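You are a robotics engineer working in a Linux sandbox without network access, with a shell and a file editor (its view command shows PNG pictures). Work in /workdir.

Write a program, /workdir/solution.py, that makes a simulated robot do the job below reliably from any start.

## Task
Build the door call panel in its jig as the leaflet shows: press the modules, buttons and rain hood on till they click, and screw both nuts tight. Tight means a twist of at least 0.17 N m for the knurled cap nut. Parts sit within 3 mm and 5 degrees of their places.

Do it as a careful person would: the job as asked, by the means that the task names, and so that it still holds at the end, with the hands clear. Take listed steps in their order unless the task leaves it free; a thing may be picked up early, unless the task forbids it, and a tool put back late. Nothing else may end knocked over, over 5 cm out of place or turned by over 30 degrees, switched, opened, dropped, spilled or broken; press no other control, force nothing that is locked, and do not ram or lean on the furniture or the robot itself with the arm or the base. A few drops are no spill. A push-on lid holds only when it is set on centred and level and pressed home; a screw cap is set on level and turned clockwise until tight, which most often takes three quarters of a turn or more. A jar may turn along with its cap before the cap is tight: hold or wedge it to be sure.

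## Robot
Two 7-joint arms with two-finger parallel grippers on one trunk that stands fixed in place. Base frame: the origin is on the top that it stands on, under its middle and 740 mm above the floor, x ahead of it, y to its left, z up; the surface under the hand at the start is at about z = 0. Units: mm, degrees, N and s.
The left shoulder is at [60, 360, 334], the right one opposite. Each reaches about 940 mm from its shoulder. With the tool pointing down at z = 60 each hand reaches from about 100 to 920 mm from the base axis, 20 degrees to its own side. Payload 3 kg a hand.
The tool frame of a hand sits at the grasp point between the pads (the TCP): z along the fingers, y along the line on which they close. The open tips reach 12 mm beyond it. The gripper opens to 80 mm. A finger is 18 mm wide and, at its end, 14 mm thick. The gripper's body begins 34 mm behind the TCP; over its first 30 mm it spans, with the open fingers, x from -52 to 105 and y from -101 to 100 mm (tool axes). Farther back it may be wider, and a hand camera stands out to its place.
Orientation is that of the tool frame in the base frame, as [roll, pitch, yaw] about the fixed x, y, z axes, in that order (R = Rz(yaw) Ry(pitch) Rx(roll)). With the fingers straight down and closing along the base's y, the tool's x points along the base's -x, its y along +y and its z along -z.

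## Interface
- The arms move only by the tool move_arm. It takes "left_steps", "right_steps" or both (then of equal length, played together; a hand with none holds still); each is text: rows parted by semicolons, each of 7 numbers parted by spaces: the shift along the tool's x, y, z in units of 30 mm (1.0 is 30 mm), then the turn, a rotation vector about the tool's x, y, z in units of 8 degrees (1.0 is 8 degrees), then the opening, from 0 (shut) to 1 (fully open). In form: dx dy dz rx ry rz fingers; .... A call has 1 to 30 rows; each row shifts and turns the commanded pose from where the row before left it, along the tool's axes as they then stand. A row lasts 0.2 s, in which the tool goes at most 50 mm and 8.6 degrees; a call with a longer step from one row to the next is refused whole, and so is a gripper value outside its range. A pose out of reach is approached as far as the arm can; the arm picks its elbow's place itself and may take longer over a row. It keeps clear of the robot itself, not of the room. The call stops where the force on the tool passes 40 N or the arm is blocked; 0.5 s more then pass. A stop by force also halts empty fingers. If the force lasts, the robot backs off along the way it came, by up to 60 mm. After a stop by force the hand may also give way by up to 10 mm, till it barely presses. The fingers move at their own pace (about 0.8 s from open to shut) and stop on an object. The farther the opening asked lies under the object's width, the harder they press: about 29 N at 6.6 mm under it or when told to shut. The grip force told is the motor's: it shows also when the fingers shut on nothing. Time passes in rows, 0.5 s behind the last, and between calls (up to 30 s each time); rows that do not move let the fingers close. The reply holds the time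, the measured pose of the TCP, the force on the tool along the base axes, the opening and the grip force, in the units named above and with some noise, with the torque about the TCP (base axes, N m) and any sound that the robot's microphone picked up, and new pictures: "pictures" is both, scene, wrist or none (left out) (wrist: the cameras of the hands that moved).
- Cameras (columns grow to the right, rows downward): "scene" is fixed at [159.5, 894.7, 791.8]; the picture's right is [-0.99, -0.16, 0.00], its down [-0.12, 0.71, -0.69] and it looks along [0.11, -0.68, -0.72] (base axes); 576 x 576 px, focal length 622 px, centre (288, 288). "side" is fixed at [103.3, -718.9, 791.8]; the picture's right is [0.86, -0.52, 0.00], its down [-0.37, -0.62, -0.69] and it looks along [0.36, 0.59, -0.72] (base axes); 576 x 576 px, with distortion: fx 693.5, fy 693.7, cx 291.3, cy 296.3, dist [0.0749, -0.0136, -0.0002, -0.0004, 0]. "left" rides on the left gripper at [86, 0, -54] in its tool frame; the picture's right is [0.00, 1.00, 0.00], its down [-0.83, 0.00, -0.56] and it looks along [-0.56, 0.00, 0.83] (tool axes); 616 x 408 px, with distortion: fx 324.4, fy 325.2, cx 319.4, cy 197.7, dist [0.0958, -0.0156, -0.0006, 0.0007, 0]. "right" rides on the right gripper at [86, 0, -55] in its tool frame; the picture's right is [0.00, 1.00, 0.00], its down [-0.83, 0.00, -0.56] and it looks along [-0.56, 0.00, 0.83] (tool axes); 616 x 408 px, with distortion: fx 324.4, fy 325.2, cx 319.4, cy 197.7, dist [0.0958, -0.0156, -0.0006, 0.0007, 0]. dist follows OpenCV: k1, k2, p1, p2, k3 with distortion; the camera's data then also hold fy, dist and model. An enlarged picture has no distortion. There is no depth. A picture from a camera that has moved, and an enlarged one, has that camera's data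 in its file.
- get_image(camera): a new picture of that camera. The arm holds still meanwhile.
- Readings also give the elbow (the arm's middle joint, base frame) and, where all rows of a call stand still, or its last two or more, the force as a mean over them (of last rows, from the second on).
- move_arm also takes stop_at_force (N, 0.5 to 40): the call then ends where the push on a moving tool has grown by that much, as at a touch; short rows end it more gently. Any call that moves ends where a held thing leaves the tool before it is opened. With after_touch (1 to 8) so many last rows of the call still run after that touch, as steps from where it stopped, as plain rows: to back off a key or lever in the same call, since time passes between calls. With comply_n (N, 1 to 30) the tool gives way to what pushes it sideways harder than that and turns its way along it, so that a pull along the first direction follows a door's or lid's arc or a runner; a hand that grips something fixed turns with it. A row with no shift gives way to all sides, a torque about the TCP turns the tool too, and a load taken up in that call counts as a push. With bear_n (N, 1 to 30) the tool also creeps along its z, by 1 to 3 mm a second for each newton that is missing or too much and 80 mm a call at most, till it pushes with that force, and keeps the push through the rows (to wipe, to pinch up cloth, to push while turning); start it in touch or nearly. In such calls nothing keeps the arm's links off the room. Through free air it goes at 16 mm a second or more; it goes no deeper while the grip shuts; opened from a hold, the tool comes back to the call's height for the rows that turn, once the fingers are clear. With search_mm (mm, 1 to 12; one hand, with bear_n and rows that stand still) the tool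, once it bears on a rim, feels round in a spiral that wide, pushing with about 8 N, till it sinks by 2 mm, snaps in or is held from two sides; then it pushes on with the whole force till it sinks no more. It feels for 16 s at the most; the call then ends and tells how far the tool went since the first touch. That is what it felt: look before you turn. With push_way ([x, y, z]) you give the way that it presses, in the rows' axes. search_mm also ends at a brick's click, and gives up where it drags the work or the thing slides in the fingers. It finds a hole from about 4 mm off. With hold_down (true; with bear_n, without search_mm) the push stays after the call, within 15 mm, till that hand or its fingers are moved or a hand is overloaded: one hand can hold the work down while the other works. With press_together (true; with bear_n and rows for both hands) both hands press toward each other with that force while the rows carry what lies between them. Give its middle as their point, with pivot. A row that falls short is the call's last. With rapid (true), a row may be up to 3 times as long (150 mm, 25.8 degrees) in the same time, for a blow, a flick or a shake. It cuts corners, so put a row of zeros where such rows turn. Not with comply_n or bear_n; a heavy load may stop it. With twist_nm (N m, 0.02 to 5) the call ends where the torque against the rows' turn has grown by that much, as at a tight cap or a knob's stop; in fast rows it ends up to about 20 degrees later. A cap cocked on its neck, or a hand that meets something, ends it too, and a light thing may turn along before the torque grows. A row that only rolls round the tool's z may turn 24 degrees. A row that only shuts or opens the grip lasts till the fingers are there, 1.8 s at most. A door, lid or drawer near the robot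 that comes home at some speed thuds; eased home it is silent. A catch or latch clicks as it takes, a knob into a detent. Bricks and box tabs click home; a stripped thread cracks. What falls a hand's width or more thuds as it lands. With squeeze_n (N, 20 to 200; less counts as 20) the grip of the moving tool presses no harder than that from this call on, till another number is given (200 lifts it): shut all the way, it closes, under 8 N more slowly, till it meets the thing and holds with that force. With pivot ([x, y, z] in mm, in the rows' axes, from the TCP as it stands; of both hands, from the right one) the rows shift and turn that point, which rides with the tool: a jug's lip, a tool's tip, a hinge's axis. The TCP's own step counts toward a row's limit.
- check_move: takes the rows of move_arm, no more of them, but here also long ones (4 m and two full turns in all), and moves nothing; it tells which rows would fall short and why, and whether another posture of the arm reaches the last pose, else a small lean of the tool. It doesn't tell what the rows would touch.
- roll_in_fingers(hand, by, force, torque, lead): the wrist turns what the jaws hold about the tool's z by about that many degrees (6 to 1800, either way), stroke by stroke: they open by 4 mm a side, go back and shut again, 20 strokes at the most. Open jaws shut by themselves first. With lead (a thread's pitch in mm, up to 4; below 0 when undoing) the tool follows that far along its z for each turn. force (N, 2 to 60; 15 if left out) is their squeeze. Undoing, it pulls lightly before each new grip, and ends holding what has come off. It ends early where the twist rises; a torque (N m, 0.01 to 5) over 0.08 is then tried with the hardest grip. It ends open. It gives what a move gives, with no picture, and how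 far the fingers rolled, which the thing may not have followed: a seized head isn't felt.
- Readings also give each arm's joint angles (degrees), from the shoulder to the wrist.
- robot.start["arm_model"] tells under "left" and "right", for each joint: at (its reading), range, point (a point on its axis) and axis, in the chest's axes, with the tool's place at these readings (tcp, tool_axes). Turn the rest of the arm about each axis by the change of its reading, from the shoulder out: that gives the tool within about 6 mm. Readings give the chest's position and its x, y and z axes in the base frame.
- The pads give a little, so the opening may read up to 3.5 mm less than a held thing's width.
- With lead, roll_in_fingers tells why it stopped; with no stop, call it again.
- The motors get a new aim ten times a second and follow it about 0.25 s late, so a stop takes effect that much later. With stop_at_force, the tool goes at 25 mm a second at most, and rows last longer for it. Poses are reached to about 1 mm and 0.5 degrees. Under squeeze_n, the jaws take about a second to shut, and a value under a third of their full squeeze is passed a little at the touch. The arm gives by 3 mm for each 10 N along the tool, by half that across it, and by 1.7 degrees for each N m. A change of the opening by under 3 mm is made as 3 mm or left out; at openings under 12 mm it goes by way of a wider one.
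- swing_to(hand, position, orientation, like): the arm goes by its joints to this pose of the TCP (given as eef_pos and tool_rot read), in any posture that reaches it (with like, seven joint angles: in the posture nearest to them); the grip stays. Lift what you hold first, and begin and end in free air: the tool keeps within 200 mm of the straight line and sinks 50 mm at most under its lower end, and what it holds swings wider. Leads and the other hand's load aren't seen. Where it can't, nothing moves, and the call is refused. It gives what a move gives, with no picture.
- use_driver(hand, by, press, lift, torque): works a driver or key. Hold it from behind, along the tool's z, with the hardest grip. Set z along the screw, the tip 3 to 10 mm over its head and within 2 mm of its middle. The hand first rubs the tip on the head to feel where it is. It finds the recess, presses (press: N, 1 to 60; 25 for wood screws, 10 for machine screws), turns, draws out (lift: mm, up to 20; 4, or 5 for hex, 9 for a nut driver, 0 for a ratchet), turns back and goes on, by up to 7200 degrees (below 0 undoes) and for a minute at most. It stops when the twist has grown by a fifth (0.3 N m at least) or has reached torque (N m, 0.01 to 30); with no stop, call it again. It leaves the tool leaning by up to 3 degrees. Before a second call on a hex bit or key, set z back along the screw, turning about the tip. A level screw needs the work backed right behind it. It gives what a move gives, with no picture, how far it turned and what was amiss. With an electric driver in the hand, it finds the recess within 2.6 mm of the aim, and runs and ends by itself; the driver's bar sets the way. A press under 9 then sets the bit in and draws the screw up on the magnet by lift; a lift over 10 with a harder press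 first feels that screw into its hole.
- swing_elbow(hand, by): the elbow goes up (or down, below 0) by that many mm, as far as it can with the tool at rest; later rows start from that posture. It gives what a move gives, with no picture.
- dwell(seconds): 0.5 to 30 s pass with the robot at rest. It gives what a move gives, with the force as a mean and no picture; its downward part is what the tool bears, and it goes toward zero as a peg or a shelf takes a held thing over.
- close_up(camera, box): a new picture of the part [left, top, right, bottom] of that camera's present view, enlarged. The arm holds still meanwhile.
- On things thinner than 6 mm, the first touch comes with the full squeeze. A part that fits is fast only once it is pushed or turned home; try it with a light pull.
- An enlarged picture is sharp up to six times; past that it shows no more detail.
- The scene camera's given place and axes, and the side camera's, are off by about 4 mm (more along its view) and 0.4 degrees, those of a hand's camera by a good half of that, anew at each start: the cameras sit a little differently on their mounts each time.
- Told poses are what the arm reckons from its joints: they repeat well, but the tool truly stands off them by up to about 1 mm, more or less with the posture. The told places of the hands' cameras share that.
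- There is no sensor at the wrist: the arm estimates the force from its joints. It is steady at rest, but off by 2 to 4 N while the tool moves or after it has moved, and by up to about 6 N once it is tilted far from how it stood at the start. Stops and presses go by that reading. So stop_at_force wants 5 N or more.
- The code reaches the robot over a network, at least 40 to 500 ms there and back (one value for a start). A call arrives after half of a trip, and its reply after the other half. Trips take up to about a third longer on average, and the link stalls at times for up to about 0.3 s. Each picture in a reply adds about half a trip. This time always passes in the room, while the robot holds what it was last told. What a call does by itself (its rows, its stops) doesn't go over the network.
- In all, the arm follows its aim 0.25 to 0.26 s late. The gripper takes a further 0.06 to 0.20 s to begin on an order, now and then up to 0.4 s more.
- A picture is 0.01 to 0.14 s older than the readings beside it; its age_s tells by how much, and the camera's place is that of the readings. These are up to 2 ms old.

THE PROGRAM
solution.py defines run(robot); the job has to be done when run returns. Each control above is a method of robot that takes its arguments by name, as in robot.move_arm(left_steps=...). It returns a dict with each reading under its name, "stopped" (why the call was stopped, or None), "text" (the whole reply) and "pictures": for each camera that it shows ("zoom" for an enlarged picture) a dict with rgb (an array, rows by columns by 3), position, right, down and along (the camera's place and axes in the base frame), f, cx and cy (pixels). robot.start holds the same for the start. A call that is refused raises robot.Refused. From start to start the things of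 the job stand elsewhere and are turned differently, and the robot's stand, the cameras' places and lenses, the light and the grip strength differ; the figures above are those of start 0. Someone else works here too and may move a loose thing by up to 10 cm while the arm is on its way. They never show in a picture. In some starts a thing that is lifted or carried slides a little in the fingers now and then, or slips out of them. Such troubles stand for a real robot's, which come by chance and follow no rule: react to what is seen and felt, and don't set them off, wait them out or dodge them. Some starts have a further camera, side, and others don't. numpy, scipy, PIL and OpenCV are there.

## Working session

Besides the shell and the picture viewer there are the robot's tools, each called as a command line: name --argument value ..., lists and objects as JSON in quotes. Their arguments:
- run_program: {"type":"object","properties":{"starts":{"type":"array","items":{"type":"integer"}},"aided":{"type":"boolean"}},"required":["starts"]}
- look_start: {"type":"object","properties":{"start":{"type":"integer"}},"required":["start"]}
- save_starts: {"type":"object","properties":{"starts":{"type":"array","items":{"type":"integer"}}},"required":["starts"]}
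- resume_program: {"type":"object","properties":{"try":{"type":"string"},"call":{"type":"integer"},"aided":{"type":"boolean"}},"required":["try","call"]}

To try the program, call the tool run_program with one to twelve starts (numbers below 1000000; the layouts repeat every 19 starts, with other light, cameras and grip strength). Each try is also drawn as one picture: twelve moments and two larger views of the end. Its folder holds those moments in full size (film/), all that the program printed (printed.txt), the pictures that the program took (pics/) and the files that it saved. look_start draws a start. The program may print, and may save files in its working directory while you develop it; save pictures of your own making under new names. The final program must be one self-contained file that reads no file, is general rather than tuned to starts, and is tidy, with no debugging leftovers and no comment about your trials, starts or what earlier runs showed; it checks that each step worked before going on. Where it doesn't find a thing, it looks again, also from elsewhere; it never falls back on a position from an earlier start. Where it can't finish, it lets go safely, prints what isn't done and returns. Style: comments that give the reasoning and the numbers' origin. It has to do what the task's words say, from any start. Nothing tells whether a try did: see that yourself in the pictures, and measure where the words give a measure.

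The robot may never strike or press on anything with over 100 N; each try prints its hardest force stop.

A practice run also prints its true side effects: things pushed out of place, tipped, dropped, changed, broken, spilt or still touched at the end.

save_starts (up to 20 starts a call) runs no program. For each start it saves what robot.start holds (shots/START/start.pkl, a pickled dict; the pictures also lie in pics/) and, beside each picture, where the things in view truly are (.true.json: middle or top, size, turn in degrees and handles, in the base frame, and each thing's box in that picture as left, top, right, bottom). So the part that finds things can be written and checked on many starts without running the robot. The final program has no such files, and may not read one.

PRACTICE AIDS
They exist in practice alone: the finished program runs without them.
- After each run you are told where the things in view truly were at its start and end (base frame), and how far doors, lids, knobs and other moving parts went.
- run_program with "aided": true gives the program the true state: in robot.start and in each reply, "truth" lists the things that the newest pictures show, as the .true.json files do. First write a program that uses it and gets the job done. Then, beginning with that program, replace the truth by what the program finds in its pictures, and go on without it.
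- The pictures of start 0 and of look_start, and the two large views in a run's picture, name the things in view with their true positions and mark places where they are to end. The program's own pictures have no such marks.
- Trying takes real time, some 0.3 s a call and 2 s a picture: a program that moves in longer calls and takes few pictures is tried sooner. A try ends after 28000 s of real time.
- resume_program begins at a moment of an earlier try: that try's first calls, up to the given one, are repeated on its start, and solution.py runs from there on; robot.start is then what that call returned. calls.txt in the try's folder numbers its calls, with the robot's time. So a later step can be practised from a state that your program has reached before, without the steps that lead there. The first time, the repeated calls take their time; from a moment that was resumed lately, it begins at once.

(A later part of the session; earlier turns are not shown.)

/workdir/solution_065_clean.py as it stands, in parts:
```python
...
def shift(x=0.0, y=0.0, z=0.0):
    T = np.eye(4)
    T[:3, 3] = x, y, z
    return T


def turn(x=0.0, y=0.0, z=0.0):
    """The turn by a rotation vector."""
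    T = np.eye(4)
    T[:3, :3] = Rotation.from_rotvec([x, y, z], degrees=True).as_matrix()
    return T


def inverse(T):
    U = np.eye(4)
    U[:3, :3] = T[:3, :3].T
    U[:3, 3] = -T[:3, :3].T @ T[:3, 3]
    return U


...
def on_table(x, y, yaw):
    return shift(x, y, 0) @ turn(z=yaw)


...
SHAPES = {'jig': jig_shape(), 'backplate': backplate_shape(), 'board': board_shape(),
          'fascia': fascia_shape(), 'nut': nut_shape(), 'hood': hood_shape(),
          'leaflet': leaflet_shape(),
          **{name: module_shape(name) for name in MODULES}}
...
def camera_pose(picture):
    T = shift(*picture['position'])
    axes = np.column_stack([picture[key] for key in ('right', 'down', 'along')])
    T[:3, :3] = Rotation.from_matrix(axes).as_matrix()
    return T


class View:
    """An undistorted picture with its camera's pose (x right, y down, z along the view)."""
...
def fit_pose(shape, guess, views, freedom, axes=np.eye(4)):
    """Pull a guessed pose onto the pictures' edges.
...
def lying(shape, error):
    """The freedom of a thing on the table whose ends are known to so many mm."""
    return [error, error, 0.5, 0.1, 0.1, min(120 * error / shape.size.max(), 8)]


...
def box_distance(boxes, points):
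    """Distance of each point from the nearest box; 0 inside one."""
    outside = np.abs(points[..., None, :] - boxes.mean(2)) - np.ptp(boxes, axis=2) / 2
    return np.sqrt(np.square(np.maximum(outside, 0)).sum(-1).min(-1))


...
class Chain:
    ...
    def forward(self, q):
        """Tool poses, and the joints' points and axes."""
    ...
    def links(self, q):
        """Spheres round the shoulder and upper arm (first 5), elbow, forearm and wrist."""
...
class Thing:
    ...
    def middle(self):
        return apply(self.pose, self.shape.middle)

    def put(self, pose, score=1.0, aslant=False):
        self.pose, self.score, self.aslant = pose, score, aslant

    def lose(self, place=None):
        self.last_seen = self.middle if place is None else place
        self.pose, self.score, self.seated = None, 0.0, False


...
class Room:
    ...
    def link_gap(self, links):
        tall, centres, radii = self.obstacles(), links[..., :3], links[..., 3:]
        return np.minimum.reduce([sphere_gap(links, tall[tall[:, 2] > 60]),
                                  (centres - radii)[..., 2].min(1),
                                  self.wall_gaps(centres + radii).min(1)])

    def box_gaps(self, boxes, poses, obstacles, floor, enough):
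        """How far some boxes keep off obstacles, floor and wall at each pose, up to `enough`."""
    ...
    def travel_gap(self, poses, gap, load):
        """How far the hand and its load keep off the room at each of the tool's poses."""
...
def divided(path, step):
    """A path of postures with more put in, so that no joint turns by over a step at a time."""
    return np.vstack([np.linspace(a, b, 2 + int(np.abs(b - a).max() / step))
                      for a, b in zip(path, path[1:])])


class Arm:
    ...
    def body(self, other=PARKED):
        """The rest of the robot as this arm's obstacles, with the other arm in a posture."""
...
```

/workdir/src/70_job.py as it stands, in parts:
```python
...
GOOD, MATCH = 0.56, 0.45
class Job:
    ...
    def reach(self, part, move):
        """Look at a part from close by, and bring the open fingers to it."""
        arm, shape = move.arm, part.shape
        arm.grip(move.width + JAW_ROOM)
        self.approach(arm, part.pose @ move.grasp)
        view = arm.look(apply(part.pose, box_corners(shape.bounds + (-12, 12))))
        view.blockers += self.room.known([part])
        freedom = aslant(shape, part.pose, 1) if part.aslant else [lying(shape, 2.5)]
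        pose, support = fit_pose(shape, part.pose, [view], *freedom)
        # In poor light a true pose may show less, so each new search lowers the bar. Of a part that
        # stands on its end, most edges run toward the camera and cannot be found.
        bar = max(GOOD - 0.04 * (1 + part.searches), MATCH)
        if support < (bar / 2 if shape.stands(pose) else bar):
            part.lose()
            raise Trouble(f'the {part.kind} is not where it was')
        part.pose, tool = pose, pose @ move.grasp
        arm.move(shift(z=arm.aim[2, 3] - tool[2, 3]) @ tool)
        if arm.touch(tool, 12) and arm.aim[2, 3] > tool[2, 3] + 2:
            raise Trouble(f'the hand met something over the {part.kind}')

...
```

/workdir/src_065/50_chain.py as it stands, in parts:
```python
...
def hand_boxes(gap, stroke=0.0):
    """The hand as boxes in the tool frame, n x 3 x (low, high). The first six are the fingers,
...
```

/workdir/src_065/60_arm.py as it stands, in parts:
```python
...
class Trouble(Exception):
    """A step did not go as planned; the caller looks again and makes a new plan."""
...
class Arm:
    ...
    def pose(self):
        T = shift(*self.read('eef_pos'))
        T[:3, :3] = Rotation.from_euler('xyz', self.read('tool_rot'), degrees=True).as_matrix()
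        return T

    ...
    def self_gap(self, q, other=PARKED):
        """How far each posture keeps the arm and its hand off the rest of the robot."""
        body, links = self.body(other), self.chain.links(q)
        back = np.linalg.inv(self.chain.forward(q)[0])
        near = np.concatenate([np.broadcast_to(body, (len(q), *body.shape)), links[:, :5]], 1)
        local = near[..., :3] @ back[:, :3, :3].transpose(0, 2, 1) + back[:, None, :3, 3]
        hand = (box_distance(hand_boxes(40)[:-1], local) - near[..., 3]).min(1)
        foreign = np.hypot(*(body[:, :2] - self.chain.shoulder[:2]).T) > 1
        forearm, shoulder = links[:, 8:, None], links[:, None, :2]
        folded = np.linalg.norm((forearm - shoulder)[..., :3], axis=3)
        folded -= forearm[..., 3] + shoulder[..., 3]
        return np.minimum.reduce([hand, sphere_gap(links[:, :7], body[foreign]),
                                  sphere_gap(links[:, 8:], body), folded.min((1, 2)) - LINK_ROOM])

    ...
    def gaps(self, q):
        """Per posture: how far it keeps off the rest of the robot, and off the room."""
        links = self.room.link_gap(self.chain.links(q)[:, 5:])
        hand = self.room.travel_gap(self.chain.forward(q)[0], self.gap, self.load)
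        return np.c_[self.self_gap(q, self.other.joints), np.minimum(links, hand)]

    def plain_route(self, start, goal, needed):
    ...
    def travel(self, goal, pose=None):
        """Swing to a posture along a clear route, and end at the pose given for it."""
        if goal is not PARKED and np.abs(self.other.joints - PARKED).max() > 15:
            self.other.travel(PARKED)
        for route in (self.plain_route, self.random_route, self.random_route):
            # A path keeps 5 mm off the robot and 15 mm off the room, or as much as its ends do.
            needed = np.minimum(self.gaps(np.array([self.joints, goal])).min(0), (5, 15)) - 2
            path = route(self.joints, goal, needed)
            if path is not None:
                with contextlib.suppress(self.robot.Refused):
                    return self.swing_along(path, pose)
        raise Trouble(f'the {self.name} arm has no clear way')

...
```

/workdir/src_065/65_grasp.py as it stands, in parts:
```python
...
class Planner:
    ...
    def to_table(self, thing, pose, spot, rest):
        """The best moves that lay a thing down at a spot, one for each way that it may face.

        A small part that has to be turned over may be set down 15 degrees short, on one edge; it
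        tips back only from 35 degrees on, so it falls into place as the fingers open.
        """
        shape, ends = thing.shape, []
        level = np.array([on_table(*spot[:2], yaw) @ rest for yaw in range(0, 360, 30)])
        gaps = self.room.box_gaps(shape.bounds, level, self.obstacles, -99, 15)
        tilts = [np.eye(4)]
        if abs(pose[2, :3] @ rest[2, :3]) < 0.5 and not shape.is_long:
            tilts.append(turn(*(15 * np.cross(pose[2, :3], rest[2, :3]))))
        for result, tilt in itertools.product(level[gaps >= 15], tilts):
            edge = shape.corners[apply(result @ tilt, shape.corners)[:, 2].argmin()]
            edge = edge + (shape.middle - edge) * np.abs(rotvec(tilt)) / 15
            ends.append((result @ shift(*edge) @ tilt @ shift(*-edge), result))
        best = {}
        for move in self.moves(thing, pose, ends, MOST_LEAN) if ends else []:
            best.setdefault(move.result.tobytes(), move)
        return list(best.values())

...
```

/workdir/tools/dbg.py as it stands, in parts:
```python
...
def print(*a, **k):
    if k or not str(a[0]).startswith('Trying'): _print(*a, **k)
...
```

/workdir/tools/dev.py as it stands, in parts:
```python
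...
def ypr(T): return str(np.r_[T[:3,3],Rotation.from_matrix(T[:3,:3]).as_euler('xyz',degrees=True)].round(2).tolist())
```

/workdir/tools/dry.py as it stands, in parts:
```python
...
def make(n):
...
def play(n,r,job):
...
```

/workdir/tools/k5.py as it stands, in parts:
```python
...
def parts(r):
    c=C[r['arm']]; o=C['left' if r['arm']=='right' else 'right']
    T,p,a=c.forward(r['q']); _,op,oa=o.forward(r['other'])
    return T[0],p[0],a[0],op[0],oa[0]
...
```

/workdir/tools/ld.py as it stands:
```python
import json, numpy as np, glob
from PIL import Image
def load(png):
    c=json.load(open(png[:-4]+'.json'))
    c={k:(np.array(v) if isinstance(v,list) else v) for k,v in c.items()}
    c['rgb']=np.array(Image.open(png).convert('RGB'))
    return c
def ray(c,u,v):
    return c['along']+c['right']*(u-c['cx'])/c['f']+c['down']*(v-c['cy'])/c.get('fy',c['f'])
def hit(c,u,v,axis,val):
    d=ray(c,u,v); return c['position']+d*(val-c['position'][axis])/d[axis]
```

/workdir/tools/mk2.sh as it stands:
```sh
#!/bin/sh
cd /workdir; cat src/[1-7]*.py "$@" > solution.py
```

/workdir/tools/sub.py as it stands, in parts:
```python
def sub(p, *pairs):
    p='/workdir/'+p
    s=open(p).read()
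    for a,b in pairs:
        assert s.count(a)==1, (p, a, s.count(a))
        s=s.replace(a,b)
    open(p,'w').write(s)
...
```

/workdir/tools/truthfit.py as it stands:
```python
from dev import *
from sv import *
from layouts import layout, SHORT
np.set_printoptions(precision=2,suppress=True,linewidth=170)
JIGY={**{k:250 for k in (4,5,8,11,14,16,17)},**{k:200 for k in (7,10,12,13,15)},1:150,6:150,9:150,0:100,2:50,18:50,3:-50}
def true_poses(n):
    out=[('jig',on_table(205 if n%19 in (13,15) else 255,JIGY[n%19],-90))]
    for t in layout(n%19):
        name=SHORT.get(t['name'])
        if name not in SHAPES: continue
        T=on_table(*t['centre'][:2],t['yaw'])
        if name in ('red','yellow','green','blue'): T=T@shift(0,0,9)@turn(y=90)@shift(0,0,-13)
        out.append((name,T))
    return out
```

```bash
cd /workdir; grep -n "fit reach \(fascia\|backplate\|board\)" runs/054_start4085/log.txt; ls runs/054_start4085/pics | grep png | sort -n | sed -n 18,40p | tr '\n' ' '; grep -c REFUSED runs/054_start4085/log.txt; cat tools/dev.py; sed -n 60,100p runs/054_start4085/calls.txt | tr '\n' ';'
```

```text
33:  76  109.0   fit reach backplate sup 0.70 by [-0.71 -0.74 0.53 0.02 -0.01 -0.20] 335.2 102.5 0.2 -0.2 -0.1 -93.8
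48: 122  182.9   fit reach board sup 0.82 by [0.28 0.46 0.70 0.03 -0.01 0.01] 348.2 469.3 1.2 -0.0 0.0 87.2
61: 163  244.3   fit reach board sup 0.73 by [1.32 0.06 -1.20 0.49 -0.90 -0.16] 256.9 98.4 22.0 1.4 -0.1 -90.0
182: 631 1006.6   fit reach fascia sup 0.89 by [0.47 -1.81 0.12 0.07 0.01 0.08] 432.8 93.0 0.7 0.0 0.2 -80.9
067_zoom.png 069_zoom.png 072_zoom.png 074_zoom.png 079_zoom.png 081_zoom.png 088_zoom.png 093_zoom.png 104_zoom.png 110_zoom.png 114_zoom.png 118_zoom.png 141_zoom.png 147_zoom.png 159_zoom.png 165_zoom.png 169_zoom.png 190_zoom.png 194_zoom.png 205_zoom.png 210_zoom.png 214_zoom.png 218_zoom.png 0
import sys, glob, json, os
sys.path.insert(0,'/workdir/tools')
from ld import load
for _f in sorted(glob.glob('/workdir/src/*.py')):
    exec(compile(open(_f).read(),_f,'exec'),globals())
from PIL import Image
def overlay(view, items, scale=1):
    im=cv2.resize(view.rgb,None,fx=scale,fy=scale,interpolation=cv2.INTER_CUBIC)
    for shape,T in items:
        idx=view.visible(shape,T)
        for u,v in (view.project(apply(T,shape.points[idx]))+.5)*scale-.5:
            cv2.circle(im,(int(u*16),int(v*16)),14,(255,0,255),-1,cv2.LINE_AA,4)
    return im
def sheet(ims,out,cols,scale=1.0):
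    ims=[cv2.resize(i,None,fx=scale,fy=scale,interpolation=cv2.INTER_AREA) for i in ims]
    w=max(i.shape[1] for i in ims); h=max(i.shape[0] for i in ims); rows=(len(ims)+cols-1)//cols
    M=np.zeros((h*rows,w*cols,3),np.uint8)
    for k,i in enumerate(ims): M[(k//cols)*h:(k//cols)*h+i.shape[0],(k%cols)*w:(k%cols)*w+i.shape[1]]=i
    Image.fromarray(M).save(out)
def fmt(T): return str(np.r_[T[:3,3],rotvec(T)].round(2).tolist())
def ypr(T): return str(np.r_[T[:3,3],Rotation.from_matrix(T[:3,:3]).as_euler('xyz',degrees=True)].round(2).tolist())
60 90.3 s close_up;61 93.4 s swing_to;62 94.8 s swing_to;63 96.0 s dwell;64 96.2 s close_up;65 97.6 s dwell;66 97.8 s close_up;67 100.9 s move_arm;68 102.9 s swing_to;69 104.7 s swing_to;70 104.9 s check_move;71 106.1 s dwell;72 106.3 s close_up;73 107.6 s swing_to;74 107.8 s check_move;75 109.0 s dwell;76 109.2 s close_up;77 110.3 s move_arm;78 112.9 s move_arm;79 114.8 s move_arm;80 116.4 s move_arm;81 118.1 s move_arm;82 119.2 s swing_to;83 119.5 s check_move;84 120.7 s dwell;85 120.8 s close_up;86 121.9 s move_arm;87 123.8 s move_arm;88 127.5 s move_arm;89 128.7 s dwell;90 128.9 s close_up;91 136.3 s move_arm;92 137.5 s dwell;93 137.7 s close_up;94 139.5 s move_arm;95 141.0 s move_arm;96 142.2 s dwell;97 142.7 s close_up;98 145.6 s move_arm;99 147.7 s swing_to;100 149.5 s swing_to;
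```

```bash
cd /workdir/tools; cat > rev.py <<'E'
from dev import *
import re
def pics_by_call(run):
    calls=[int(l.split()[0]) for l in open(run+'/calls.txt') if l.split()[-1]=='close_up']
    pics=sorted(glob.glob(run+'/pics/*_zoom.png'),key=lambda p:int(os.path.basename(p).split('_')[0]))
    return dict(zip(calls,pics)) if len(calls)==len(pics) else None
def mk(p):
    c=load(p); return View(c,camera_pose(c))
def T6(v):
    T=shift(*v[:3]); T[:3,:3]=Rotation.from_euler('xyz',v[3:],degrees=True).as_matrix(); return T
if __name__=='__main__':
  for run in sorted(glob.glob('/workdir/runs/0[56]*'))[int(sys.argv[1])::2]:
    if not os.path.exists(run+'/log.txt') or not os.path.isdir(run+'/pics'): continue
    m=pics_by_call(run)
    if not m: continue
    out=[]
    for l in open(run+'/log.txt'):
        g=re.match(r'\s*(\d+)\s+\S+\s+fit reach (fascia|backplate|board) sup (\S+) by \[.*\] (.*)',l)
        if not g or int(g[1]) not in m: continue
        v=mk(m[int(g[1])]); s=SHAPES[g[2]]; T=T6(np.array(g[4].split(),float))
        v.blockers=[]
        a=fit_pose(s,T,[v],lying(s,2.5))[1]; b=fit_pose(s,T@turn(z=180),[v],lying(s,2.5))[1]
        out.append('%s%s %.2f/%.2f%s'%(g[2][:3],'' if T[2,2]>.9 else '(%.1f)'%T[2,2],a,b,'!!' if b>a-0.03 else ''))
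    print(os.path.basename(run),' '.join(out),flush=True)
E
(timeout 500 python3 rev.py 0 > /tmp/r0.txt 2>&1 & timeout 500 python3 rev.py 1 > /tmp/r1.txt 2>&1; wait); cat /tmp/r0.txt /tmp/r1.txt | sort
cat > /tmp/t.py <<'E'
from rev import *
s=SHAPES['fascia']; P='/workdir/runs/065_start4131/pics/%d_zoom.png'
print([ (k,SHAPES[k].middle.round(1)) for k in ('fascia','board','backplate')])
def best(v,x,y,yaw):
    r=max((fit_pose(s,on_table(x+dx,y+dy,yaw),[v],lying(s,2.5)) for dx in (-10,-5,0,5,10) for dy in (-15,-10,-5,0,5,10,15)),key=lambda f:f[1]); return r
T0=None
for n in (1346,):
    v=mk(P%n); T0,sup=best(v,322,265,-90); print(n,ypr(T0),sup)
for n in (1310,1318,1346,1353,1375,1384,1409,1431,1456,1479,1488):
    v=mk(P%n); print(n,'%.2f/%.2f'%tuple(fit_pose(s,T0@turn(z=z),[v],lying(s,2.5))[1] for z in (0,180)))
E
cp /tmp/t.py t_.py; python3 t_.py
```

```text
054_start4085 bac 0.54/0.54!! boa 0.82/0.54 boa 0.38/0.38!! fas 0.42/0.38
054_start4086 bac 0.69/0.68!! boa 0.78/0.49 boa 0.70/0.40 fas 0.86/0.61
054_start4087 bac 0.62/0.60!! boa 0.75/0.48 fas 0.85/0.63
054_start4091 bac 0.57/0.56!! boa 0.85/0.49 fas 0.82/0.64
054_start4094 bac 0.74/0.72!! boa 0.81/0.51 fas 0.88/0.66 fas 0.50/0.48!!
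054_start4095 bac 0.53/0.54!! boa 0.84/0.51 boa 0.72/0.35
054_start4097 bac 0.65/0.64!! boa 0.83/0.52 boa 0.77/0.49 fas 0.87/0.68
054_start4098 bac 0.72/0.71!! boa 0.79/0.49 boa 0.81/0.52 fas 0.86/0.63
054_start4099 bac 0.67/0.67!! boa 0.76/0.53 boa 0.78/0.49 fas 0.88/0.68
054_start4100 bac 0.64/0.61 boa 0.79/0.52 boa 0.67/0.40 fas 0.84/0.58
054_start4102 bac 0.63/0.64!! boa 0.74/0.52 boa 0.55/0.42 fas 0.73/0.62
054_start4103 bac 0.76/0.75!! boa 0.79/0.51 fas 0.89/0.70
056_start4200 fas 0.91/0.61 fas(-0.0) 0.59/0.55 fas(-1.0) 0.73/0.58 fas(-0.0) 0.38/0.33
056_start4201 fas 0.86/0.67
056_start4202 fas 0.91/0.62 fas(0.0) 0.56/0.40 fas(-1.0) 0.73/0.60 fas(0.0) 0.42/0.38
056_start4203 fas 0.91/0.70 fas(-0.0) 0.41/0.41!!
057_start4200 fas 0.90/0.60 fas(-0.0) 0.26/0.27!! fas(-1.0) 0.69/0.53 fas(0.0) 0.16/0.14!! fas(-1.0) 0.58/0.53 fas(0.0) 0.33/0.36!!
057_start4202 fas 0.91/0.63 fas(0.0) 0.44/0.38 fas(-1.0) 0.77/0.60 fas(0.0) 0.41/0.40!!
057_start4203 fas 0.90/0.71 fas(0.0) 0.39/0.39!! fas(-1.0) 0.69/0.52 fas(-1.0) 0.63/0.56 fas(-1.0) 0.38/0.42!! fas(-1.0) 0.06/0.06!! fas(-1.0) 0.52/0.42 fas(-0.0) 0.15/0.14!! fas(-1.0) 0.71/0.59 fas(-0.0) 0.72/0.66
057_start4204 fas 0.88/0.64 fas 0.07/0.06!!
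057_start4205 fas 0.86/0.58 fas(-0.0) 0.28/0.27!! fas(-1.0) 0.72/0.58 fas(0.0) 0.71/0.42
057_start4206 fas 0.90/0.57 fas(-0.0) 0.28/0.29!! fas(-1.0) 0.69/0.59 fas(0.0) 0.40/0.38!! fas(-1.0) 0.61/0.53 fas(-0.0) 0.49/0.45 fas(-0.0) 0.23/0.23!! fas 0.62/0.64!!
061_start4203 fas 0.89/0.71 fas 0.91/0.70
061_start4205 fas 0.84/0.53 fas(-0.0) 0.26/0.28!! fas(-1.0) 0.71/0.58 fas(-0.0) 0.71/0.45
061_start4207 fas 0.88/0.71 fas(0.0) 0.30/0.28!! fas(-1.0) 0.50/0.50!! fas(0.0) 0.42/0.43!! fas(-0.0) 0.22/0.21!! fas 0.16/0.12 fas(-0.0) 0.77/0.75!! fas(-0.0) 0.31/0.32!!
061_start4208 fas 0.89/0.64 fas(-0.0) 0.06/0.06!! fas(-1.0) 0.73/0.62 fas(-1.0) 0.63/0.48 fas(0.0) 0.49/0.46!!
061_start4209 fas 0.20/0.21!! fas(-1.0) 0.38/0.37!! fas(-1.0) 0.47/0.44 fas(-1.0) 0.43/0.38
061_start4210 fas 0.90/0.61 fas(-0.0) 0.56/0.48 fas(-1.0) 0.73/0.58 fas(0.0) 0.78/0.77!!
062_start4209 fas 0.51/0.55!! fas 0.50/0.49!! fas 0.53/0.55!!
062_start4211 fas 0.85/0.63 fas 0.85/0.59 fas 0.84/0.56
062_start4212 fas 0.67/0.61 fas 0.78/0.56 fas 0.78/0.57
064_start4213 
064_start4218 
[('fascia', array([0. , 0. , 9.8])), ('board', array([0. , 0. , 8.3])), ('backplate', array([ 0. ,  0. , 21.5]))]
1346 [327.1, 266.68, -2.43, -0.02, 0.07, -89.28] 0.7367641516593179
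1310 0.46/0.43
1318 0.84/0.58
1346 0.76/0.56
1353 0.34/0.33
1375 0.33/0.30
1384 0.72/0.57
1409 0.75/0.55
1431 0.79/0.57
1456 0.34/0.33
1479 0.45/0.43
1488 0.14/0.15
```

```bash
cd /workdir; cat src/50_chain.py; cat tools/sub.py
```

```text
# ---------------------------------------------------------------------------------------------
# The robot's kinematics and bulk. Obstacles are rows of (x, y, z, radius). Sizes that the robot's
# data sheet lacks are measured in the pictures of its own cameras.
# ---------------------------------------------------------------------------------------------

DOWN = turn(y=180)      # fingers down, closing along y
TIP = 12.0              # how far the fingertips reach beyond the TCP


def spheres(points, radius):
    points = np.asarray(points, float)
    return np.concatenate([points, np.broadcast_to(radius, points.shape[:-1])[..., None]], -1)


def hand_boxes(gap, stroke=0.0):
    """The hand as boxes in the tool frame, n x 3 x (low, high). The first six are the fingers,
    on their way from a gap to one that is wider by the stroke; the last is the wrist."""
    g, h = gap / 2, (gap + stroke) / 2
    finger = [(9, h + 14, -6, TIP), (10.5, h + 20, -12, -6), (11, h + 27, -34, -12)]
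    boxes = [[(-x, x), sorted((g * side, y * side)), (z0, z1)]
             for x, y, z0, z1 in finger for side in (-1, 1)]
    return np.array(boxes + [
        [(-20, 20), (-102, 102), (-100, -34)], [(-32, 32), (-82, 82), (-100, -60)],   # body
        [(0, 108), (-22, 22), (-90, -60)], [(77, 98), (-22, 22), (-60, -47)],         # camera
        [(-53, 0), (-16, 16), (-80, -42)], [(-50, 50), (-50, 50), (-170, -100)]])     # plug, wrist


def box_corners(boxes):
    return np.array([corner for box in boxes for corner in itertools.product(*box)])


def box_distance(boxes, points):
    """Distance of each point from the nearest box; 0 inside one."""
    outside = np.abs(points[..., None, :] - boxes.mean(2)) - np.ptp(boxes, axis=2) / 2
    return np.sqrt(np.square(np.maximum(outside, 0)).sum(-1).min(-1))


def sphere_gap(own, others):
    """The least gap between each set of own spheres (n x m x 4) and the others (k x 4)."""
    if not len(others):
        return np.full(len(own), np.inf)
    gaps = cdist(own[..., :3].reshape(-1, 3), others[:, :3]) - others[:, 3]
    return (gaps.min(1).reshape(own.shape[:2]) - own[..., 3]).min(1)


class Chain:
    """One arm, built from robot.start['arm_model']. All methods take many postures at once."""

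    def __init__(self, model, chest):
        self.at = np.array(model['at'])
        self.low, self.high = np.array(model['range']).T
        self.points = np.array(model['point']) + chest
        self.axes = np.array(model['axis']) / np.linalg.norm(model['axis'], axis=1)[:, None]
        self.tool = shift(*(np.array(model['tcp']) + chest))
        self.tool[:3, :3] = Rotation.from_matrix(np.array(model['tool_axes']).T).as_matrix()
        self.shoulder = self.points[0]
        self.cross = np.cross(np.eye(3), self.axes[:, None])

    def forward(self, q):
        """Tool poses, and the joints' points and axes."""
        angle = np.radians(np.atleast_2d(q) - self.at)[..., None, None]
        T = np.tile(np.eye(4), (len(angle), 1, 1))
        R, p = T[:, :3, :3], T[:, :3, 3]
        points, axes = [], []
        for i, K in enumerate(self.cross):
            points.append(R @ self.points[i] + p)
            axes.append(R @ self.axes[i])
            R = R @ (np.eye(3) + np.sin(angle[:, i]) * K + (1 - np.cos(angle[:, i])) * K @ K)
            p = points[-1] - R @ self.points[i]
        T[:, :3, :3], T[:, :3, 3] = R, p
        return T @ self.tool, np.stack(points, 1), np.stack(axes, 1)

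    def solve(self, targets, seeds, free=False):
        """Damped Newton steps from the seeds; gives the postures and which reach their target.

        The third joint keeps its value, which settles the elbow; with `free` all seven move as
        little as they can, as they do under move_arm. The last joint may wind without end here.
        """
        low, high = np.r_[self.low[:6] + 3, -np.inf], np.r_[self.high[:6] - 3, np.inf]
        q = np.array(seeds, float, ndmin=2)
        for _ in range(25):
            T, points, axes = self.forward(q)
            # A turn is weighed as the way it makes 250 mm out, about the hand's length.
            error = np.hstack([targets[..., :3, 3] - T[:, :3, 3], 250 * Rotation.from_matrix(
                targets[..., :3, :3] @ T[:, :3, :3].transpose(0, 2, 1)).as_rotvec()])
            miss = np.linalg.norm(error, axis=1)
            if miss.max() < 0.3:
                break
            J = np.concatenate([np.cross(axes, T[:, None, :3, 3] - points), 250 * axes], 2)
            J[:, 2] *= free
            step = J @ np.linalg.solve(J.transpose(0, 2, 1) @ J + 30 * np.eye(6), error[..., None])
            step = np.degrees(step[..., 0])
            step /= np.maximum(np.abs(step).max(1, keepdims=True) / 30, 1)
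            q = np.clip(q + step, low, high)
        return q, miss < 1.0

    def natural(self, targets, elbow=0.0):
        """Postures with the elbow up and the wrist unflipped, and which of them exist."""
        wrist = targets[:, :3, 3] - 210 * targets[:, :3, 2] - self.shoulder
        q = np.tile([0.0, 10, elbow, 125, 0, 45, 0], (len(targets), 1))
        q[:, 0] = np.degrees(np.arctan2(wrist[:, 1], wrist[:, 0])) * self.axes[0, 2] - elbow
        T, _, axes = self.forward(q)
        rest = Rotation.from_matrix(targets[:, :3, :3] @ T[:, :3, :3].transpose(0, 2, 1)).as_quat()
        q[:, 6] = 2 * np.degrees(np.arctan2((rest[:, :3] * axes[:, 6]).sum(1), rest[:, 3]))
        q, reached = self.solve(targets, q)
        middle = (self.low[6] + self.high[6]) / 2
        q[:, 6] = (q[:, 6] - middle + 180) % 360 - 180 + middle
        return q, reached & (self.slack(q) > 2) & (np.abs(q[:, 4]) < 125)

    def slack(self, q):
        """Degrees to the nearest joint's end."""
        return np.minimum(q - self.low, self.high - q).min(-1)

    def links(self, q):
        """Spheres round the shoulder and upper arm (first 5), elbow, forearm and wrist."""
        T, points, axes = self.forward(q)
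        shoulder, upper, elbow, wrist = (points[:, i] for i in (1, 2, 3, 5))
        tcp, back = T[:, :3, 3], -T[:, :3, 2]
        # The forearm passes the wrist on one side, along the sixth axis.
        centres, radii = zip(
            (shoulder - 78 * axes[:, 1], 54), (shoulder + 78 * axes[:, 1], 54),
            *[(shoulder + t * (upper - shoulder), 62) for t in (0.25, 0.5, 0.75)],
            (elbow - 50 * axes[:, 3], 62), (elbow + 50 * axes[:, 3], 62),
            *[(elbow + t * (wrist - elbow) + side * axes[:, 5], radius)
              for t, side, radius in ((0.4, 0, 62), (0.7, 60, 42), (1, 82, 48), (1, 0, 55))],
            *[(tcp + way * back, radius) for way, radius in ((237, 49), (190, 52), (130, 44))])
        return spheres(np.stack(centres, 1), np.array(radii))
def sub(p, *pairs):
    p='/workdir/'+p
    s=open(p).read()
    for a,b in pairs:
        assert s.count(a)==1, (p, a, s.count(a))
        s=s.replace(a,b)
    open(p,'w').write(s)
def between(p, a, b, new):
    p='/workdir/'+p
    s=open(p).read()
    i=s.index(a); j=s.index(b, i+1) if b else len(s)
    open(p,'w').write(s[:i]+new+s[j:])
```

```bash
cd /workdir; python3 - <<'E'
from PIL import Image
a=Image.open('runs/066_start4131/pics/1641_scene.png').convert('RGB'); b=Image.open('runs/066_start4131/film/11_2963s.png').convert('RGB'); print(a.size,b.size)
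M=Image.new('RGB',(1276,600)); M.paste(a,(0,0)); w,h=b.size; M.paste(b.crop((int(w*.3),int(h*.25),int(w*.65),int(h*.55))).resize((700,600),Image.LANCZOS),(576,0)); M.save('/tmp/m4.png')
E
```

```text
(576, 576) (640, 400)
```

View /tmp/m4.png

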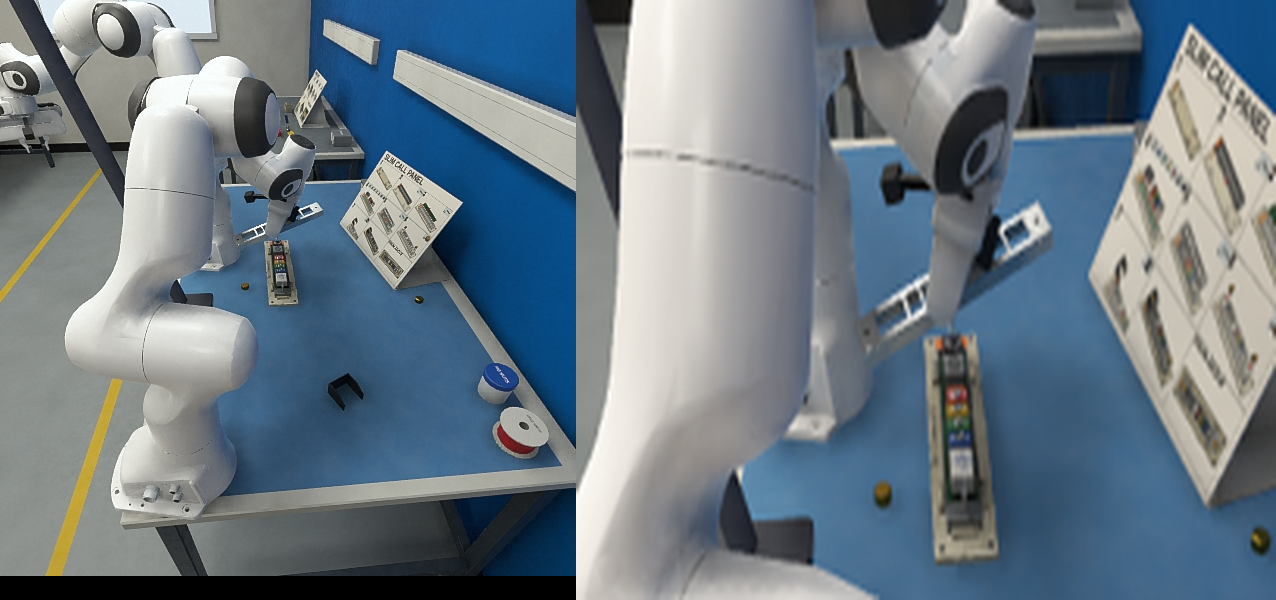

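```bash
cd /workdir/tools; cat > dry2.py <<'E'
"""dry.py with the load's least gap to the robot along each swing"""
from dry import *
import dry
def bg(boxes,poses,balls):
    back=np.linalg.inv(poses); local=balls[...,:3]@back[:,:3,:3].transpose(0,2,1)+back[:,None,:3,3]
    return (box_distance(boxes,local)-balls[...,3]).min(1)
old=Arm.swing_along
def swing(self,path,pose):
    if self.load:
        q=divided(path,2); T=self.chain.forward(q)[0]@inverse(self.load.grasp); b=self.load.thing.shape.bounds
        g=np.minimum(bg(b,T,self.body(self.other.joints)),bg(b,T,self.chain.links(q)[:,:11]))
        if g.min()<25: print('   LOAD',self.name,self.load.thing.kind,'%.0f (ends %.0f %.0f)'%(g.min(),g[0],g[-1]))
    return old(self,path,pose)
Arm.swing_along=swing
for n in map(int,sys.argv[1:]): play(n,*make(n))
E
(timeout 550 python3 dry2.py 0 2 4 6 8 10 12 14 16 18 > /tmp/d0.txt 2>&1 & timeout 550 python3 dry2.py 1 3 5 7 9 11 13 15 17 > /tmp/d1.txt 2>&1; wait); cut -c1-200 /tmp/d0.txt /tmp/d1.txt
```

```text
0 T43 sw184 boa l 6.2 w28 l15/15 | blu r 12.0 w30 l-30/45>(370,-120)
2 T47 sw212 
   LOAD left board -9 (ends -9 148)
   LOAD left nut 23 (ends 23 172)
4 T86 sw224 boa l 9.3 w28 l-30/-30>(570,-120) | cam r 5.1 w29 l-15/-15 | red l 9.9 w30 l-30/45>(270,-20) | blu r 10.2 w30 l45/-30>(270,-20) | nut l 14.7 w22 l-15/-15>(310,-80) | nut r 7.9 w22 l0/0 | h
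6 T35 sw235 boa l 7.0 w28 l15/15
8 T61 sw232 cam r 5.1 w29 l-15/-15 | yel l 10.2 w25 l-15/-15>(359,-106) | nut r 7.8 w22 l0/0 | hoo r 5.8 w3 l-15/-15
10 T43 sw215 nut r 5.5 w22 l-15/-15
12 T55 sw201 gre r 13.2 w30 l15/15>(97,120) | nut r 7.5 w22 l-15/-15
14 T65 sw282 cam r 5.1 w29 l-15/-15 | nut r 7.8 w22 l0/0 | hoo r 5.6 w3 l-15/-15
   LOAD left blue 23 (ends 27 165)
16 T66 sw344 cam r 5.1 w29 l-15/-15 | gre r 10.1 w25 l0/0>(600,-53) | nut r 7.9 w22 l0/0 | hoo r 5.6 w3 l-15/-15
1 T49 sw275 boa l 7.1 w11 l30/30
   LOAD left speaker 23 (ends 23 158)
3 T55 sw218 gre l 9.7 w25 l-15/-15>(440,-113) | blu l 10.0 w30 l45/-30>(370,-220)
5 T59 sw245 cam r 5.1 w29 l-15/-15 | red r 10.0 w30 l-15/-15>(480,-6) | fas l 4.2 w48 l0/0 !!seat: the left arm cannot reach down there | fas l 4.3 w48 l0/0 !!seat: the left arm cannot reach down ther
   LOAD right hood 19 (ends 61 67)
7 T84 sw213 nut r 5.5 w22 l-15/-15 | hoo r 6.0 w2 l0/0
9 T71 sw266 red r 10.3 w30 l15/15>(99,113) | gre r 10.2 w30 l15/15>(540,-153) | blu l 9.5 w30 l-15/-15>(540,-133)
11 T96 sw311 cam r 5.1 w29 l-15/-15 | nut r 7.8 w22 l0/0 | hoo r 7.1 w2 l-15/-15
   LOAD right backplate 21 (ends 124 21)
   LOAD right fascia 21 (ends 151 21)
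   LOAD right hood 17 (ends 174 17)
13 T97 sw242 cam r 6.0 w29 l-15/-15 | spe r 5.7 w30 l-15/-15 | gre r 9.2 w30 l45/-30>(450,-80) | nut r 12.5 w22 l-30/-30 | hoo r 6.4 w2 l-30/-30
```

```bash
cd /workdir/tools; grep "^5 " /tmp/d1.txt; cat > /tmp/e.py <<'E'
from sub import *
sub('src/50_chain.py',
('''def sphere_gap(own, others):''',
'''def box_gap(boxes, poses, *others):
    """The least gap of some boxes at each pose to sets of spheres, fixed or one for each pose."""
    back, gaps = np.linalg.inv(poses), []
    for other in others:
        local = other[..., :3] @ back[:, :3, :3].transpose(0, 2, 1) + back[:, None, :3, 3]
        gaps.append((box_distance(boxes, local) - other[..., 3]).min(1))
    return np.min(gaps, axis=0)


def sphere_gap(own, others):'''))
sub('src/60_arm.py',
('''        back = np.linalg.inv(self.chain.forward(q)[0])
        near = np.concatenate([np.broadcast_to(body, (len(q), *body.shape)), links[:, :5]], 1)
        local = near[..., :3] @ back[:, :3, :3].transpose(0, 2, 1) + back[:, None, :3, 3]
        hand = (box_distance(hand_boxes(40)[:-1], local) - near[..., 3]).min(1)
''','''        hand = box_gap(hand_boxes(40)[:-1], self.chain.forward(q)[0], body, links[:, :5])
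'''),
('''        """Per posture: how far it keeps off the rest of the robot, and off the room."""
        links = self.room.link_gap(self.chain.links(q)[:, 5:])
        hand = self.room.travel_gap(self.chain.forward(q)[0], self.gap, self.load)
        return np.c_[self.self_gap(q, self.other.joints), np.minimum(links, hand)]
''','''        """Per posture: how far it keeps off the rest of the robot, how far off the room, and how
        far it keeps the load off the robot, whose own checks know nothing of a load."""
        tools, links, load = self.chain.forward(q)[0], self.chain.links(q), np.full(len(q), np.inf)
        room = np.minimum(self.room.link_gap(links[:, 5:]),
                          self.room.travel_gap(tools, self.gap, self.load))
        if self.load:
            load = box_gap(self.load.thing.shape.bounds, tools @ inverse(self.load.grasp),
                           self.body(self.other.joints), links[:, :11])
        return np.c_[self.self_gap(q, self.other.joints), room, load]
'''),
('''            # A path keeps 5 mm off the robot and 15 mm off the room, or as much as its ends do.
            needed = np.minimum(self.gaps(np.array([self.joints, goal])).min(0), (5, 15)) - 2
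''','''            # A path keeps 5 mm where the robot checks too and 15 mm elsewhere, or what its ends do.
            needed = np.minimum(self.gaps(np.array([self.joints, goal])).min(0), (5, 15, 15)) - 2
'''))
sub('src/65_grasp.py',
('''        gaps = self.room.box_gaps(shape.bounds, level, self.obstacles, -99, 15)
''','''        gaps = np.minimum(self.room.box_gaps(shape.bounds, level, self.obstacles, -99, 15),
                          box_gap(shape.bounds, level, self.arms[0].body()))
'''))
sub('src/70_job.py',
('''        pose, support = fit_pose(shape, part.pose, [view], *freedom)
''','''        pose, support = fit_pose(shape, part.pose, [view], *freedom)
        if shape.is_long:
            # Its long edges fit end for end too; only from close by do the short ones tell.
            other, rival = fit_pose(shape, pose @ turn(z=180), [view], *freedom)
            if rival > max(support + 0.1, GOOD):
                part.pose = other
                raise Trouble(f'the {part.kind} lies the other way round')
'''))
E
python3 - < /tmp/e.py; awk 'length>100' ../src/*.py; (timeout 550 python3 dry2.py 5 4 7 15 18 > /tmp/d0.txt 2>&1 & timeout 550 python3 dry2.py 8 13 17 > /tmp/d1.txt 2>&1; wait); cut -c1-420 /tmp/d0.txt /tmp/d1.txt
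```

```text
5 T59 sw245 cam r 5.1 w29 l-15/-15 | red r 10.0 w30 l-15/-15>(480,-6) | fas l 4.2 w48 l0/0 !!seat: the left arm cannot reach down there | fas l 4.3 w48 l0/0 !!seat: the left arm cannot reach down there | nut r 7.9 w22 l0/0 | hoo r 5.6 w3 l-15/-15
5 T58 sw245 cam r 5.1 w29 l-15/-15 | red r 10.0 w30 l-15/-15>(480,-6) | fas l 4.2 w48 l0/0 !!seat: the left arm cannot reach down there | fas l 4.3 w48 l0/0 !!seat: the left arm cannot reach down there | nut r 7.9 w22 l0/0 | hoo r 5.6 w3 l-15/-15
   LOAD left board -9 (ends -9 148)
   LOAD left nut 23 (ends 23 172)
4 T83 sw224 boa l 9.3 w28 l-30/-30>(570,-120) | cam r 5.1 w29 l-15/-15 | red l 9.9 w30 l-30/45>(270,-20) | blu r 10.2 w30 l45/-30>(270,-20) | nut l 14.7 w22 l-15/-15>(310,-80) | nut r 7.9 w22 l0/0 | hoo r 6.1 w3 l0/0
   LOAD right hood 19 (ends 61 67)
7 T83 sw213 nut r 5.5 w22 l-15/-15 | hoo r 6.0 w2 l0/0
   LOAD right backplate 21 (ends 100 21)
   LOAD right fascia 21 (ends 151 21)
   LOAD right hood 17 (ends 175 17)
15 T134 sw305 cam r 5.6 w29 l-15/-15 | spe r 5.1 w30 l-30/-30 | yel l 10.1 w25 l-15/-15>(500,-13) | nut r 12.2 w22 l-30/-30 | hoo r 6.5 w2 l-30/-30
   LOAD left hood 9 (ends 9 134)
18 T47 sw211 nut r 5.7 w22 l-15/-15
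8 T60 sw232 cam r 5.1 w29 l-15/-15 | yel l 10.2 w25 l-15/-15>(359,-106) | nut r 7.8 w22 l0/0 | hoo r 5.8 w3 l-15/-15
   LOAD right backplate 21 (ends 124 21)
   LOAD right fascia 21 (ends 151 21)
   LOAD right hood 17 (ends 174 17)
13 T97 sw242 cam r 6.0 w29 l-15/-15 | spe r 5.7 w30 l-15/-15 | gre r 9.2 w30 l45/-30>(450,-80) | nut r 12.5 w22 l-30/-30 | hoo r 6.4 w2 l-30/-30
   LOAD left board 10 (ends 10 154)
   LOAD right nut 25 (ends 25 173)
17 T87 sw268 boa l 10.2 w28 l30/30>(510,-240) | cam r 5.1 w29 l-15/-15 | nut r 8.0 w22 l0/0 | nut r 7.8 w22 l-30/-30 | hoo r 5.9 w3 l-15/-15
```

```bash
cd /workdir/tools; cat res.py; echo ----; cat edge.py; echo ---; cat bar.py; ls -t ../*.py ../tools/*.py | head; cat ../runs/053_start4076/solution.py | tail -25 | cut -c1-250
```

```text
"""res.py RUN:CALL[:lose] ...: build solution.py to go on from the states saved at those calls (chosen by the robot's time)."""
import sys, base64, subprocess, re, pickle
table = {}
for arg in sys.argv[1:]:
    run, call, *more = arg.split(':'); call = int(call)
    lines = [l.split() for l in open('/workdir/runs/%s/log.txt' % run)]
    t = next(float(l[1]) for l in lines if int(l[0]) == call and l[2] == 'PLAN')
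    refused = sum(1 for l in lines if int(l[0]) <= call and l[2] == 'REFUSED')
    st = pickle.load(open('/workdir/runs/%s/state_%04d.pkl' % (run, call), 'rb'))
    table[t] = call, base64.b64encode(pickle.dumps(st)).decode(), more
    rows = [l for l in open('/workdir/runs/%s/calls.txt' % run) if re.match(r'\s*(%d|%d)\b' % (call - refused, call - refused + 1), l)]
    print(run, 'time', t, 'resume at', call - refused, [r[:50] for r in rows])
open('/tmp/res_tail.py', 'w').write('''
_TABLE = %r
def _explore(self):
    t = min(_TABLE, key=lambda t: abs(t - self.arms[0].reply['time']))
    _S['calls'], b, more = _TABLE[t]
    _restore(self, pickle.loads(base64.b64decode(b)))
    part = next(p for p in self.parts if not p.fitted)
    if 'lose' in more: part.lose()
    if 'one' in more:
        fit = Job.fit
        def once(job, p, move):
            fit(job, p, move)
            if p is part: raise Done
        Job.fit = once
class Done(Exception): pass
Job.explore = _explore
_run2 = run
def run(robot):
    try: _run2(robot)
    except Done: log('END (one)')
''' % table)
subprocess.run(['/workdir/tools/mk2.sh', 'tools/dbg.py', '/tmp/res_tail.py'])
----


# ---- harness: lay small parts on their sides, and take them by the fallback pinches ----
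_holds = holds
def holds(thing):
    G = _holds(thing)
    return G._replace(costs=np.where(_S['only'](G), G.costs, np.inf)) if _S.get('only') else G
def _shift(job, t, rest, only=None):
    P = job.planner
    for _ in range(3):
        if t.pose is None: job.finder.seek(t)
        P.obstacles, P.rated, _S['only'] = job.room.obstacles([t]), {}, only
        ms = [m for spot in itertools.islice(P.spots(t.pose, job.seat(t)), 4) for m in P.to_table(t, t.pose, spot, rest)[:1]]
        _S['only'] = None
        if not ms: return log('HARNESS no move')
        m = min(ms, key=lambda m: m.cost)
        log('HARNESS', t.kind, m.arm.name, 'cost %.1f w %.0f' % (m.cost, m.width), 'G', ypr(m.grasp), '->', ypr(m.result))
        try:
            job.pick(t, m); job.lay_down(m.arm, m.target, m.result); t.lose(); job.finder.seek(t)
            log('HARNESS now', ypr(t.pose), 'off', vec(difference(m.result, t.pose)[:3]), 'tilt %.0f' % np.degrees(np.arccos(min(1, m.result[2, :3] @ t.pose[2, :3])))); return
        except job.troubles: job.recover(t)
def build(self):
    nut, hood = self.parts[-2:]
    _shift(self, nut, nut.shape.rests[1]); _shift(self, nut, nut.shape.rests[1], lambda G: abs(G.widths - 13) < .1); _shift(self, nut, nut.shape.rests[0])
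    rest = hood.shape.rests[3]
    _shift(self, hood, rest); _shift(self, hood, rest, lambda G: abs(G.widths - 33) < .1)
    _shift(self, hood, hood.shape.rests[0], lambda G: (abs(G.widths - 55) < .1) & (G.costs > 7))
Job.build = build
---


# ---- harness: move the fascia by its bar only ----
_holds = holds
def holds(thing):
    G = _holds(thing)
    if thing.kind != 'fascia' or not _S.get('bar'): return G
    return G._replace(costs=np.where(np.abs(G.widths - 23.5) < .1, G.costs, np.inf))
_to_seat = Planner.to_seat
def to_seat(self, *a):
    keep, _S['bar'], rated, self.rated = _S.get('bar'), 0, self.rated, {}
    m = _to_seat(self, *a); _S['bar'], self.rated = keep, rated
    return m
Planner.to_seat = to_seat
def build(self):
    t = next(p for p in self.parts if p.kind == 'fascia')
    _S['bar'] = 1
    for _ in range(3):
        self.attempt(t, straight=False)
    if t.pose is not None:
        log('HARNESS believed', ypr(t.pose)); self.finder.scan(*t.middle[:2], 450)
Job.build = build
../tools/dry2.py
../tools/t_.py
../tools/rev.py
../solution.py
../solution_065_clean.py
../tools/edge.py
../tools/rests.py
../tools/why.py
../tools/tight.py
../solution_063_clean.py
_print = print
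def print(*a, **k):
    if k or not str(a[0]).startswith('Trying'): _print(*a, **k)
def run(robot):
    _run(Spy(robot)); log('END cpu %.0f' % time.process_time())

_TABLE = {1375.2: (798, 'gASVYpEAAAAAAAB9lCiMBnRoaW5nc5RdlCh9lCiMBGtpbmSUjANqaWeUjARzZWF0lIwWbnVtcHkuX2NvcmUubXVsdGlhcnJheZSMDF9yZWNvbnN0cnVjdJSTlIwFbnVtcHmUjAduZGFycmF5lJOUSwCFlEMBYpSHlFKUKEsBSwRLBIaUaAqMBWR0eXBllJOUjAJmOJSJiIeUUpQoSwOMATyUTk5OSv///
def _explore(self):
    t = min(_TABLE, key=lambda t: abs(t - self.arms[0].reply['time']))
    _S['calls'], b, more = _TABLE[t]
    _restore(self, pickle.loads(base64.b64decode(b)))
    part = next(p for p in self.parts if not p.fitted)
    if 'lose' in more: part.lose()
    if 'one' in more:
        fit = Job.fit
        def once(job, p, move):
            fit(job, p, move)
            if p is part: raise Done
        Job.fit = once
class Done(Exception): pass
Job.explore = _explore
_run2 = run
def run(robot):
    try: _run2(robot)
    except Done: log('END (one)')
```

```bash
cd /workdir; cat > tools/mid.py <<'E'


# ---- harness: go on with the modules already on ----
_explore0 = Job.explore
def _explore(self):
    self.jig.put(on_table(255.3, 249.3, -90)); self.jig.seated = True
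    for p in self.parts[:9]:
        p.put(self.jig.pose @ p.seat); p.seated = p.fitted = True
    f = self.parts[9]; f.searches = 1
    _explore0(self)
    if REVERSED: f.put(on_table(327.1, 266.7, 90.7))
    else: f.lose(np.array([250., 300, 140]))
Job.explore = _explore
E
echo "REVERSED = True" > /tmp/flag.py; tools/mk2.sh tools/dbg.py /tmp/flag.py tools/mid.py
```

```text
(no output)
```

resume_program --try "065_start4131" --call 1015

```text
start 4131: the program ran to its end; ended at 3033 s after 683 calls; force stops 0; side effects: none; picture: runs/067_start4131/film.png
truly, at the start (base frame, mm): panel backplate middle [354.0, 300.0, 21.0], turned -96.0 degrees; long bus board middle [246.0, 691.0, 9.0], turned -9.0 degrees; panel fascia middle [447.0, 261.0, 10.0], turned -93.0 degrees; camera module middle [386.0, -52.0, 13.0], turned 78.0 degrees; speaker module middle [532.0, 88.0, 13.0], turned -166.0 degrees; red flat button middle [305.0, -99.0, 9.0], turned 58.0 degrees; yellow flat button middle [108.0, -218.0, 9.0], turned 135.0 degrees; green flat button middle [294.0, -31.0, 9.0], turned -50.0 degrees; blue flat button middle [132.0, 108.0, 9.0], turned 66.0 degrees; reader module middle [395.0, 7.0, 13.0], turned 73.0 degrees; knurled cap nut middle [199.0, 131.0, 7.0], turned -62.0 degrees; knurled cap nut middle [645.0, 70.0, 7.0], turned 42.0 degrees; rain hood middle [367.0, -230.0, 17.0], turned -63.0 degrees; leaflet middle [641.0, 348.0, 133.0], turned -79.0 degrees; sealed screw tub middle [696.0, -250.0, 32.0], turned -86.0 degrees; wire reel middle [686.0, -360.0, 24.0], turned -83.0 degrees
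truly, at the end (base frame, mm): panel backplate middle [257.0, 250.0, 31.0], turned -90.0 degrees; long bus board middle [256.0, 251.0, 29.0], turned -90.0 degrees; panel fascia middle [256.0, 251.0, 36.0], turned -90.0 degrees; camera module middle [256.0, 349.0, 35.0], turned 92.0 degrees; speaker module middle [256.0, 311.0, 35.0], turned -90.0 degrees; red flat button middle [256.0, 259.0, 35.0], turned 90.0 degrees; yellow flat button middle [256.0, 237.0, 35.0], turned 90.0 degrees; green flat button middle [256.0, 215.0, 35.0], turned -90.0 degrees; blue flat button middle [256.0, 193.0, 35.0], turned 90.0 degrees; reader module middle [256.0, 158.0, 35.0], turned -90.0 degrees; knurled cap nut middle [257.0, 379.0, 52.0], turned 15.0 degrees; knurled cap nut middle [257.0, 121.0, 52.0], turned 1.0 degrees; rain hood middle [256.0, 369.0, 53.0], turned -89.0 degrees
The panel is built.
```

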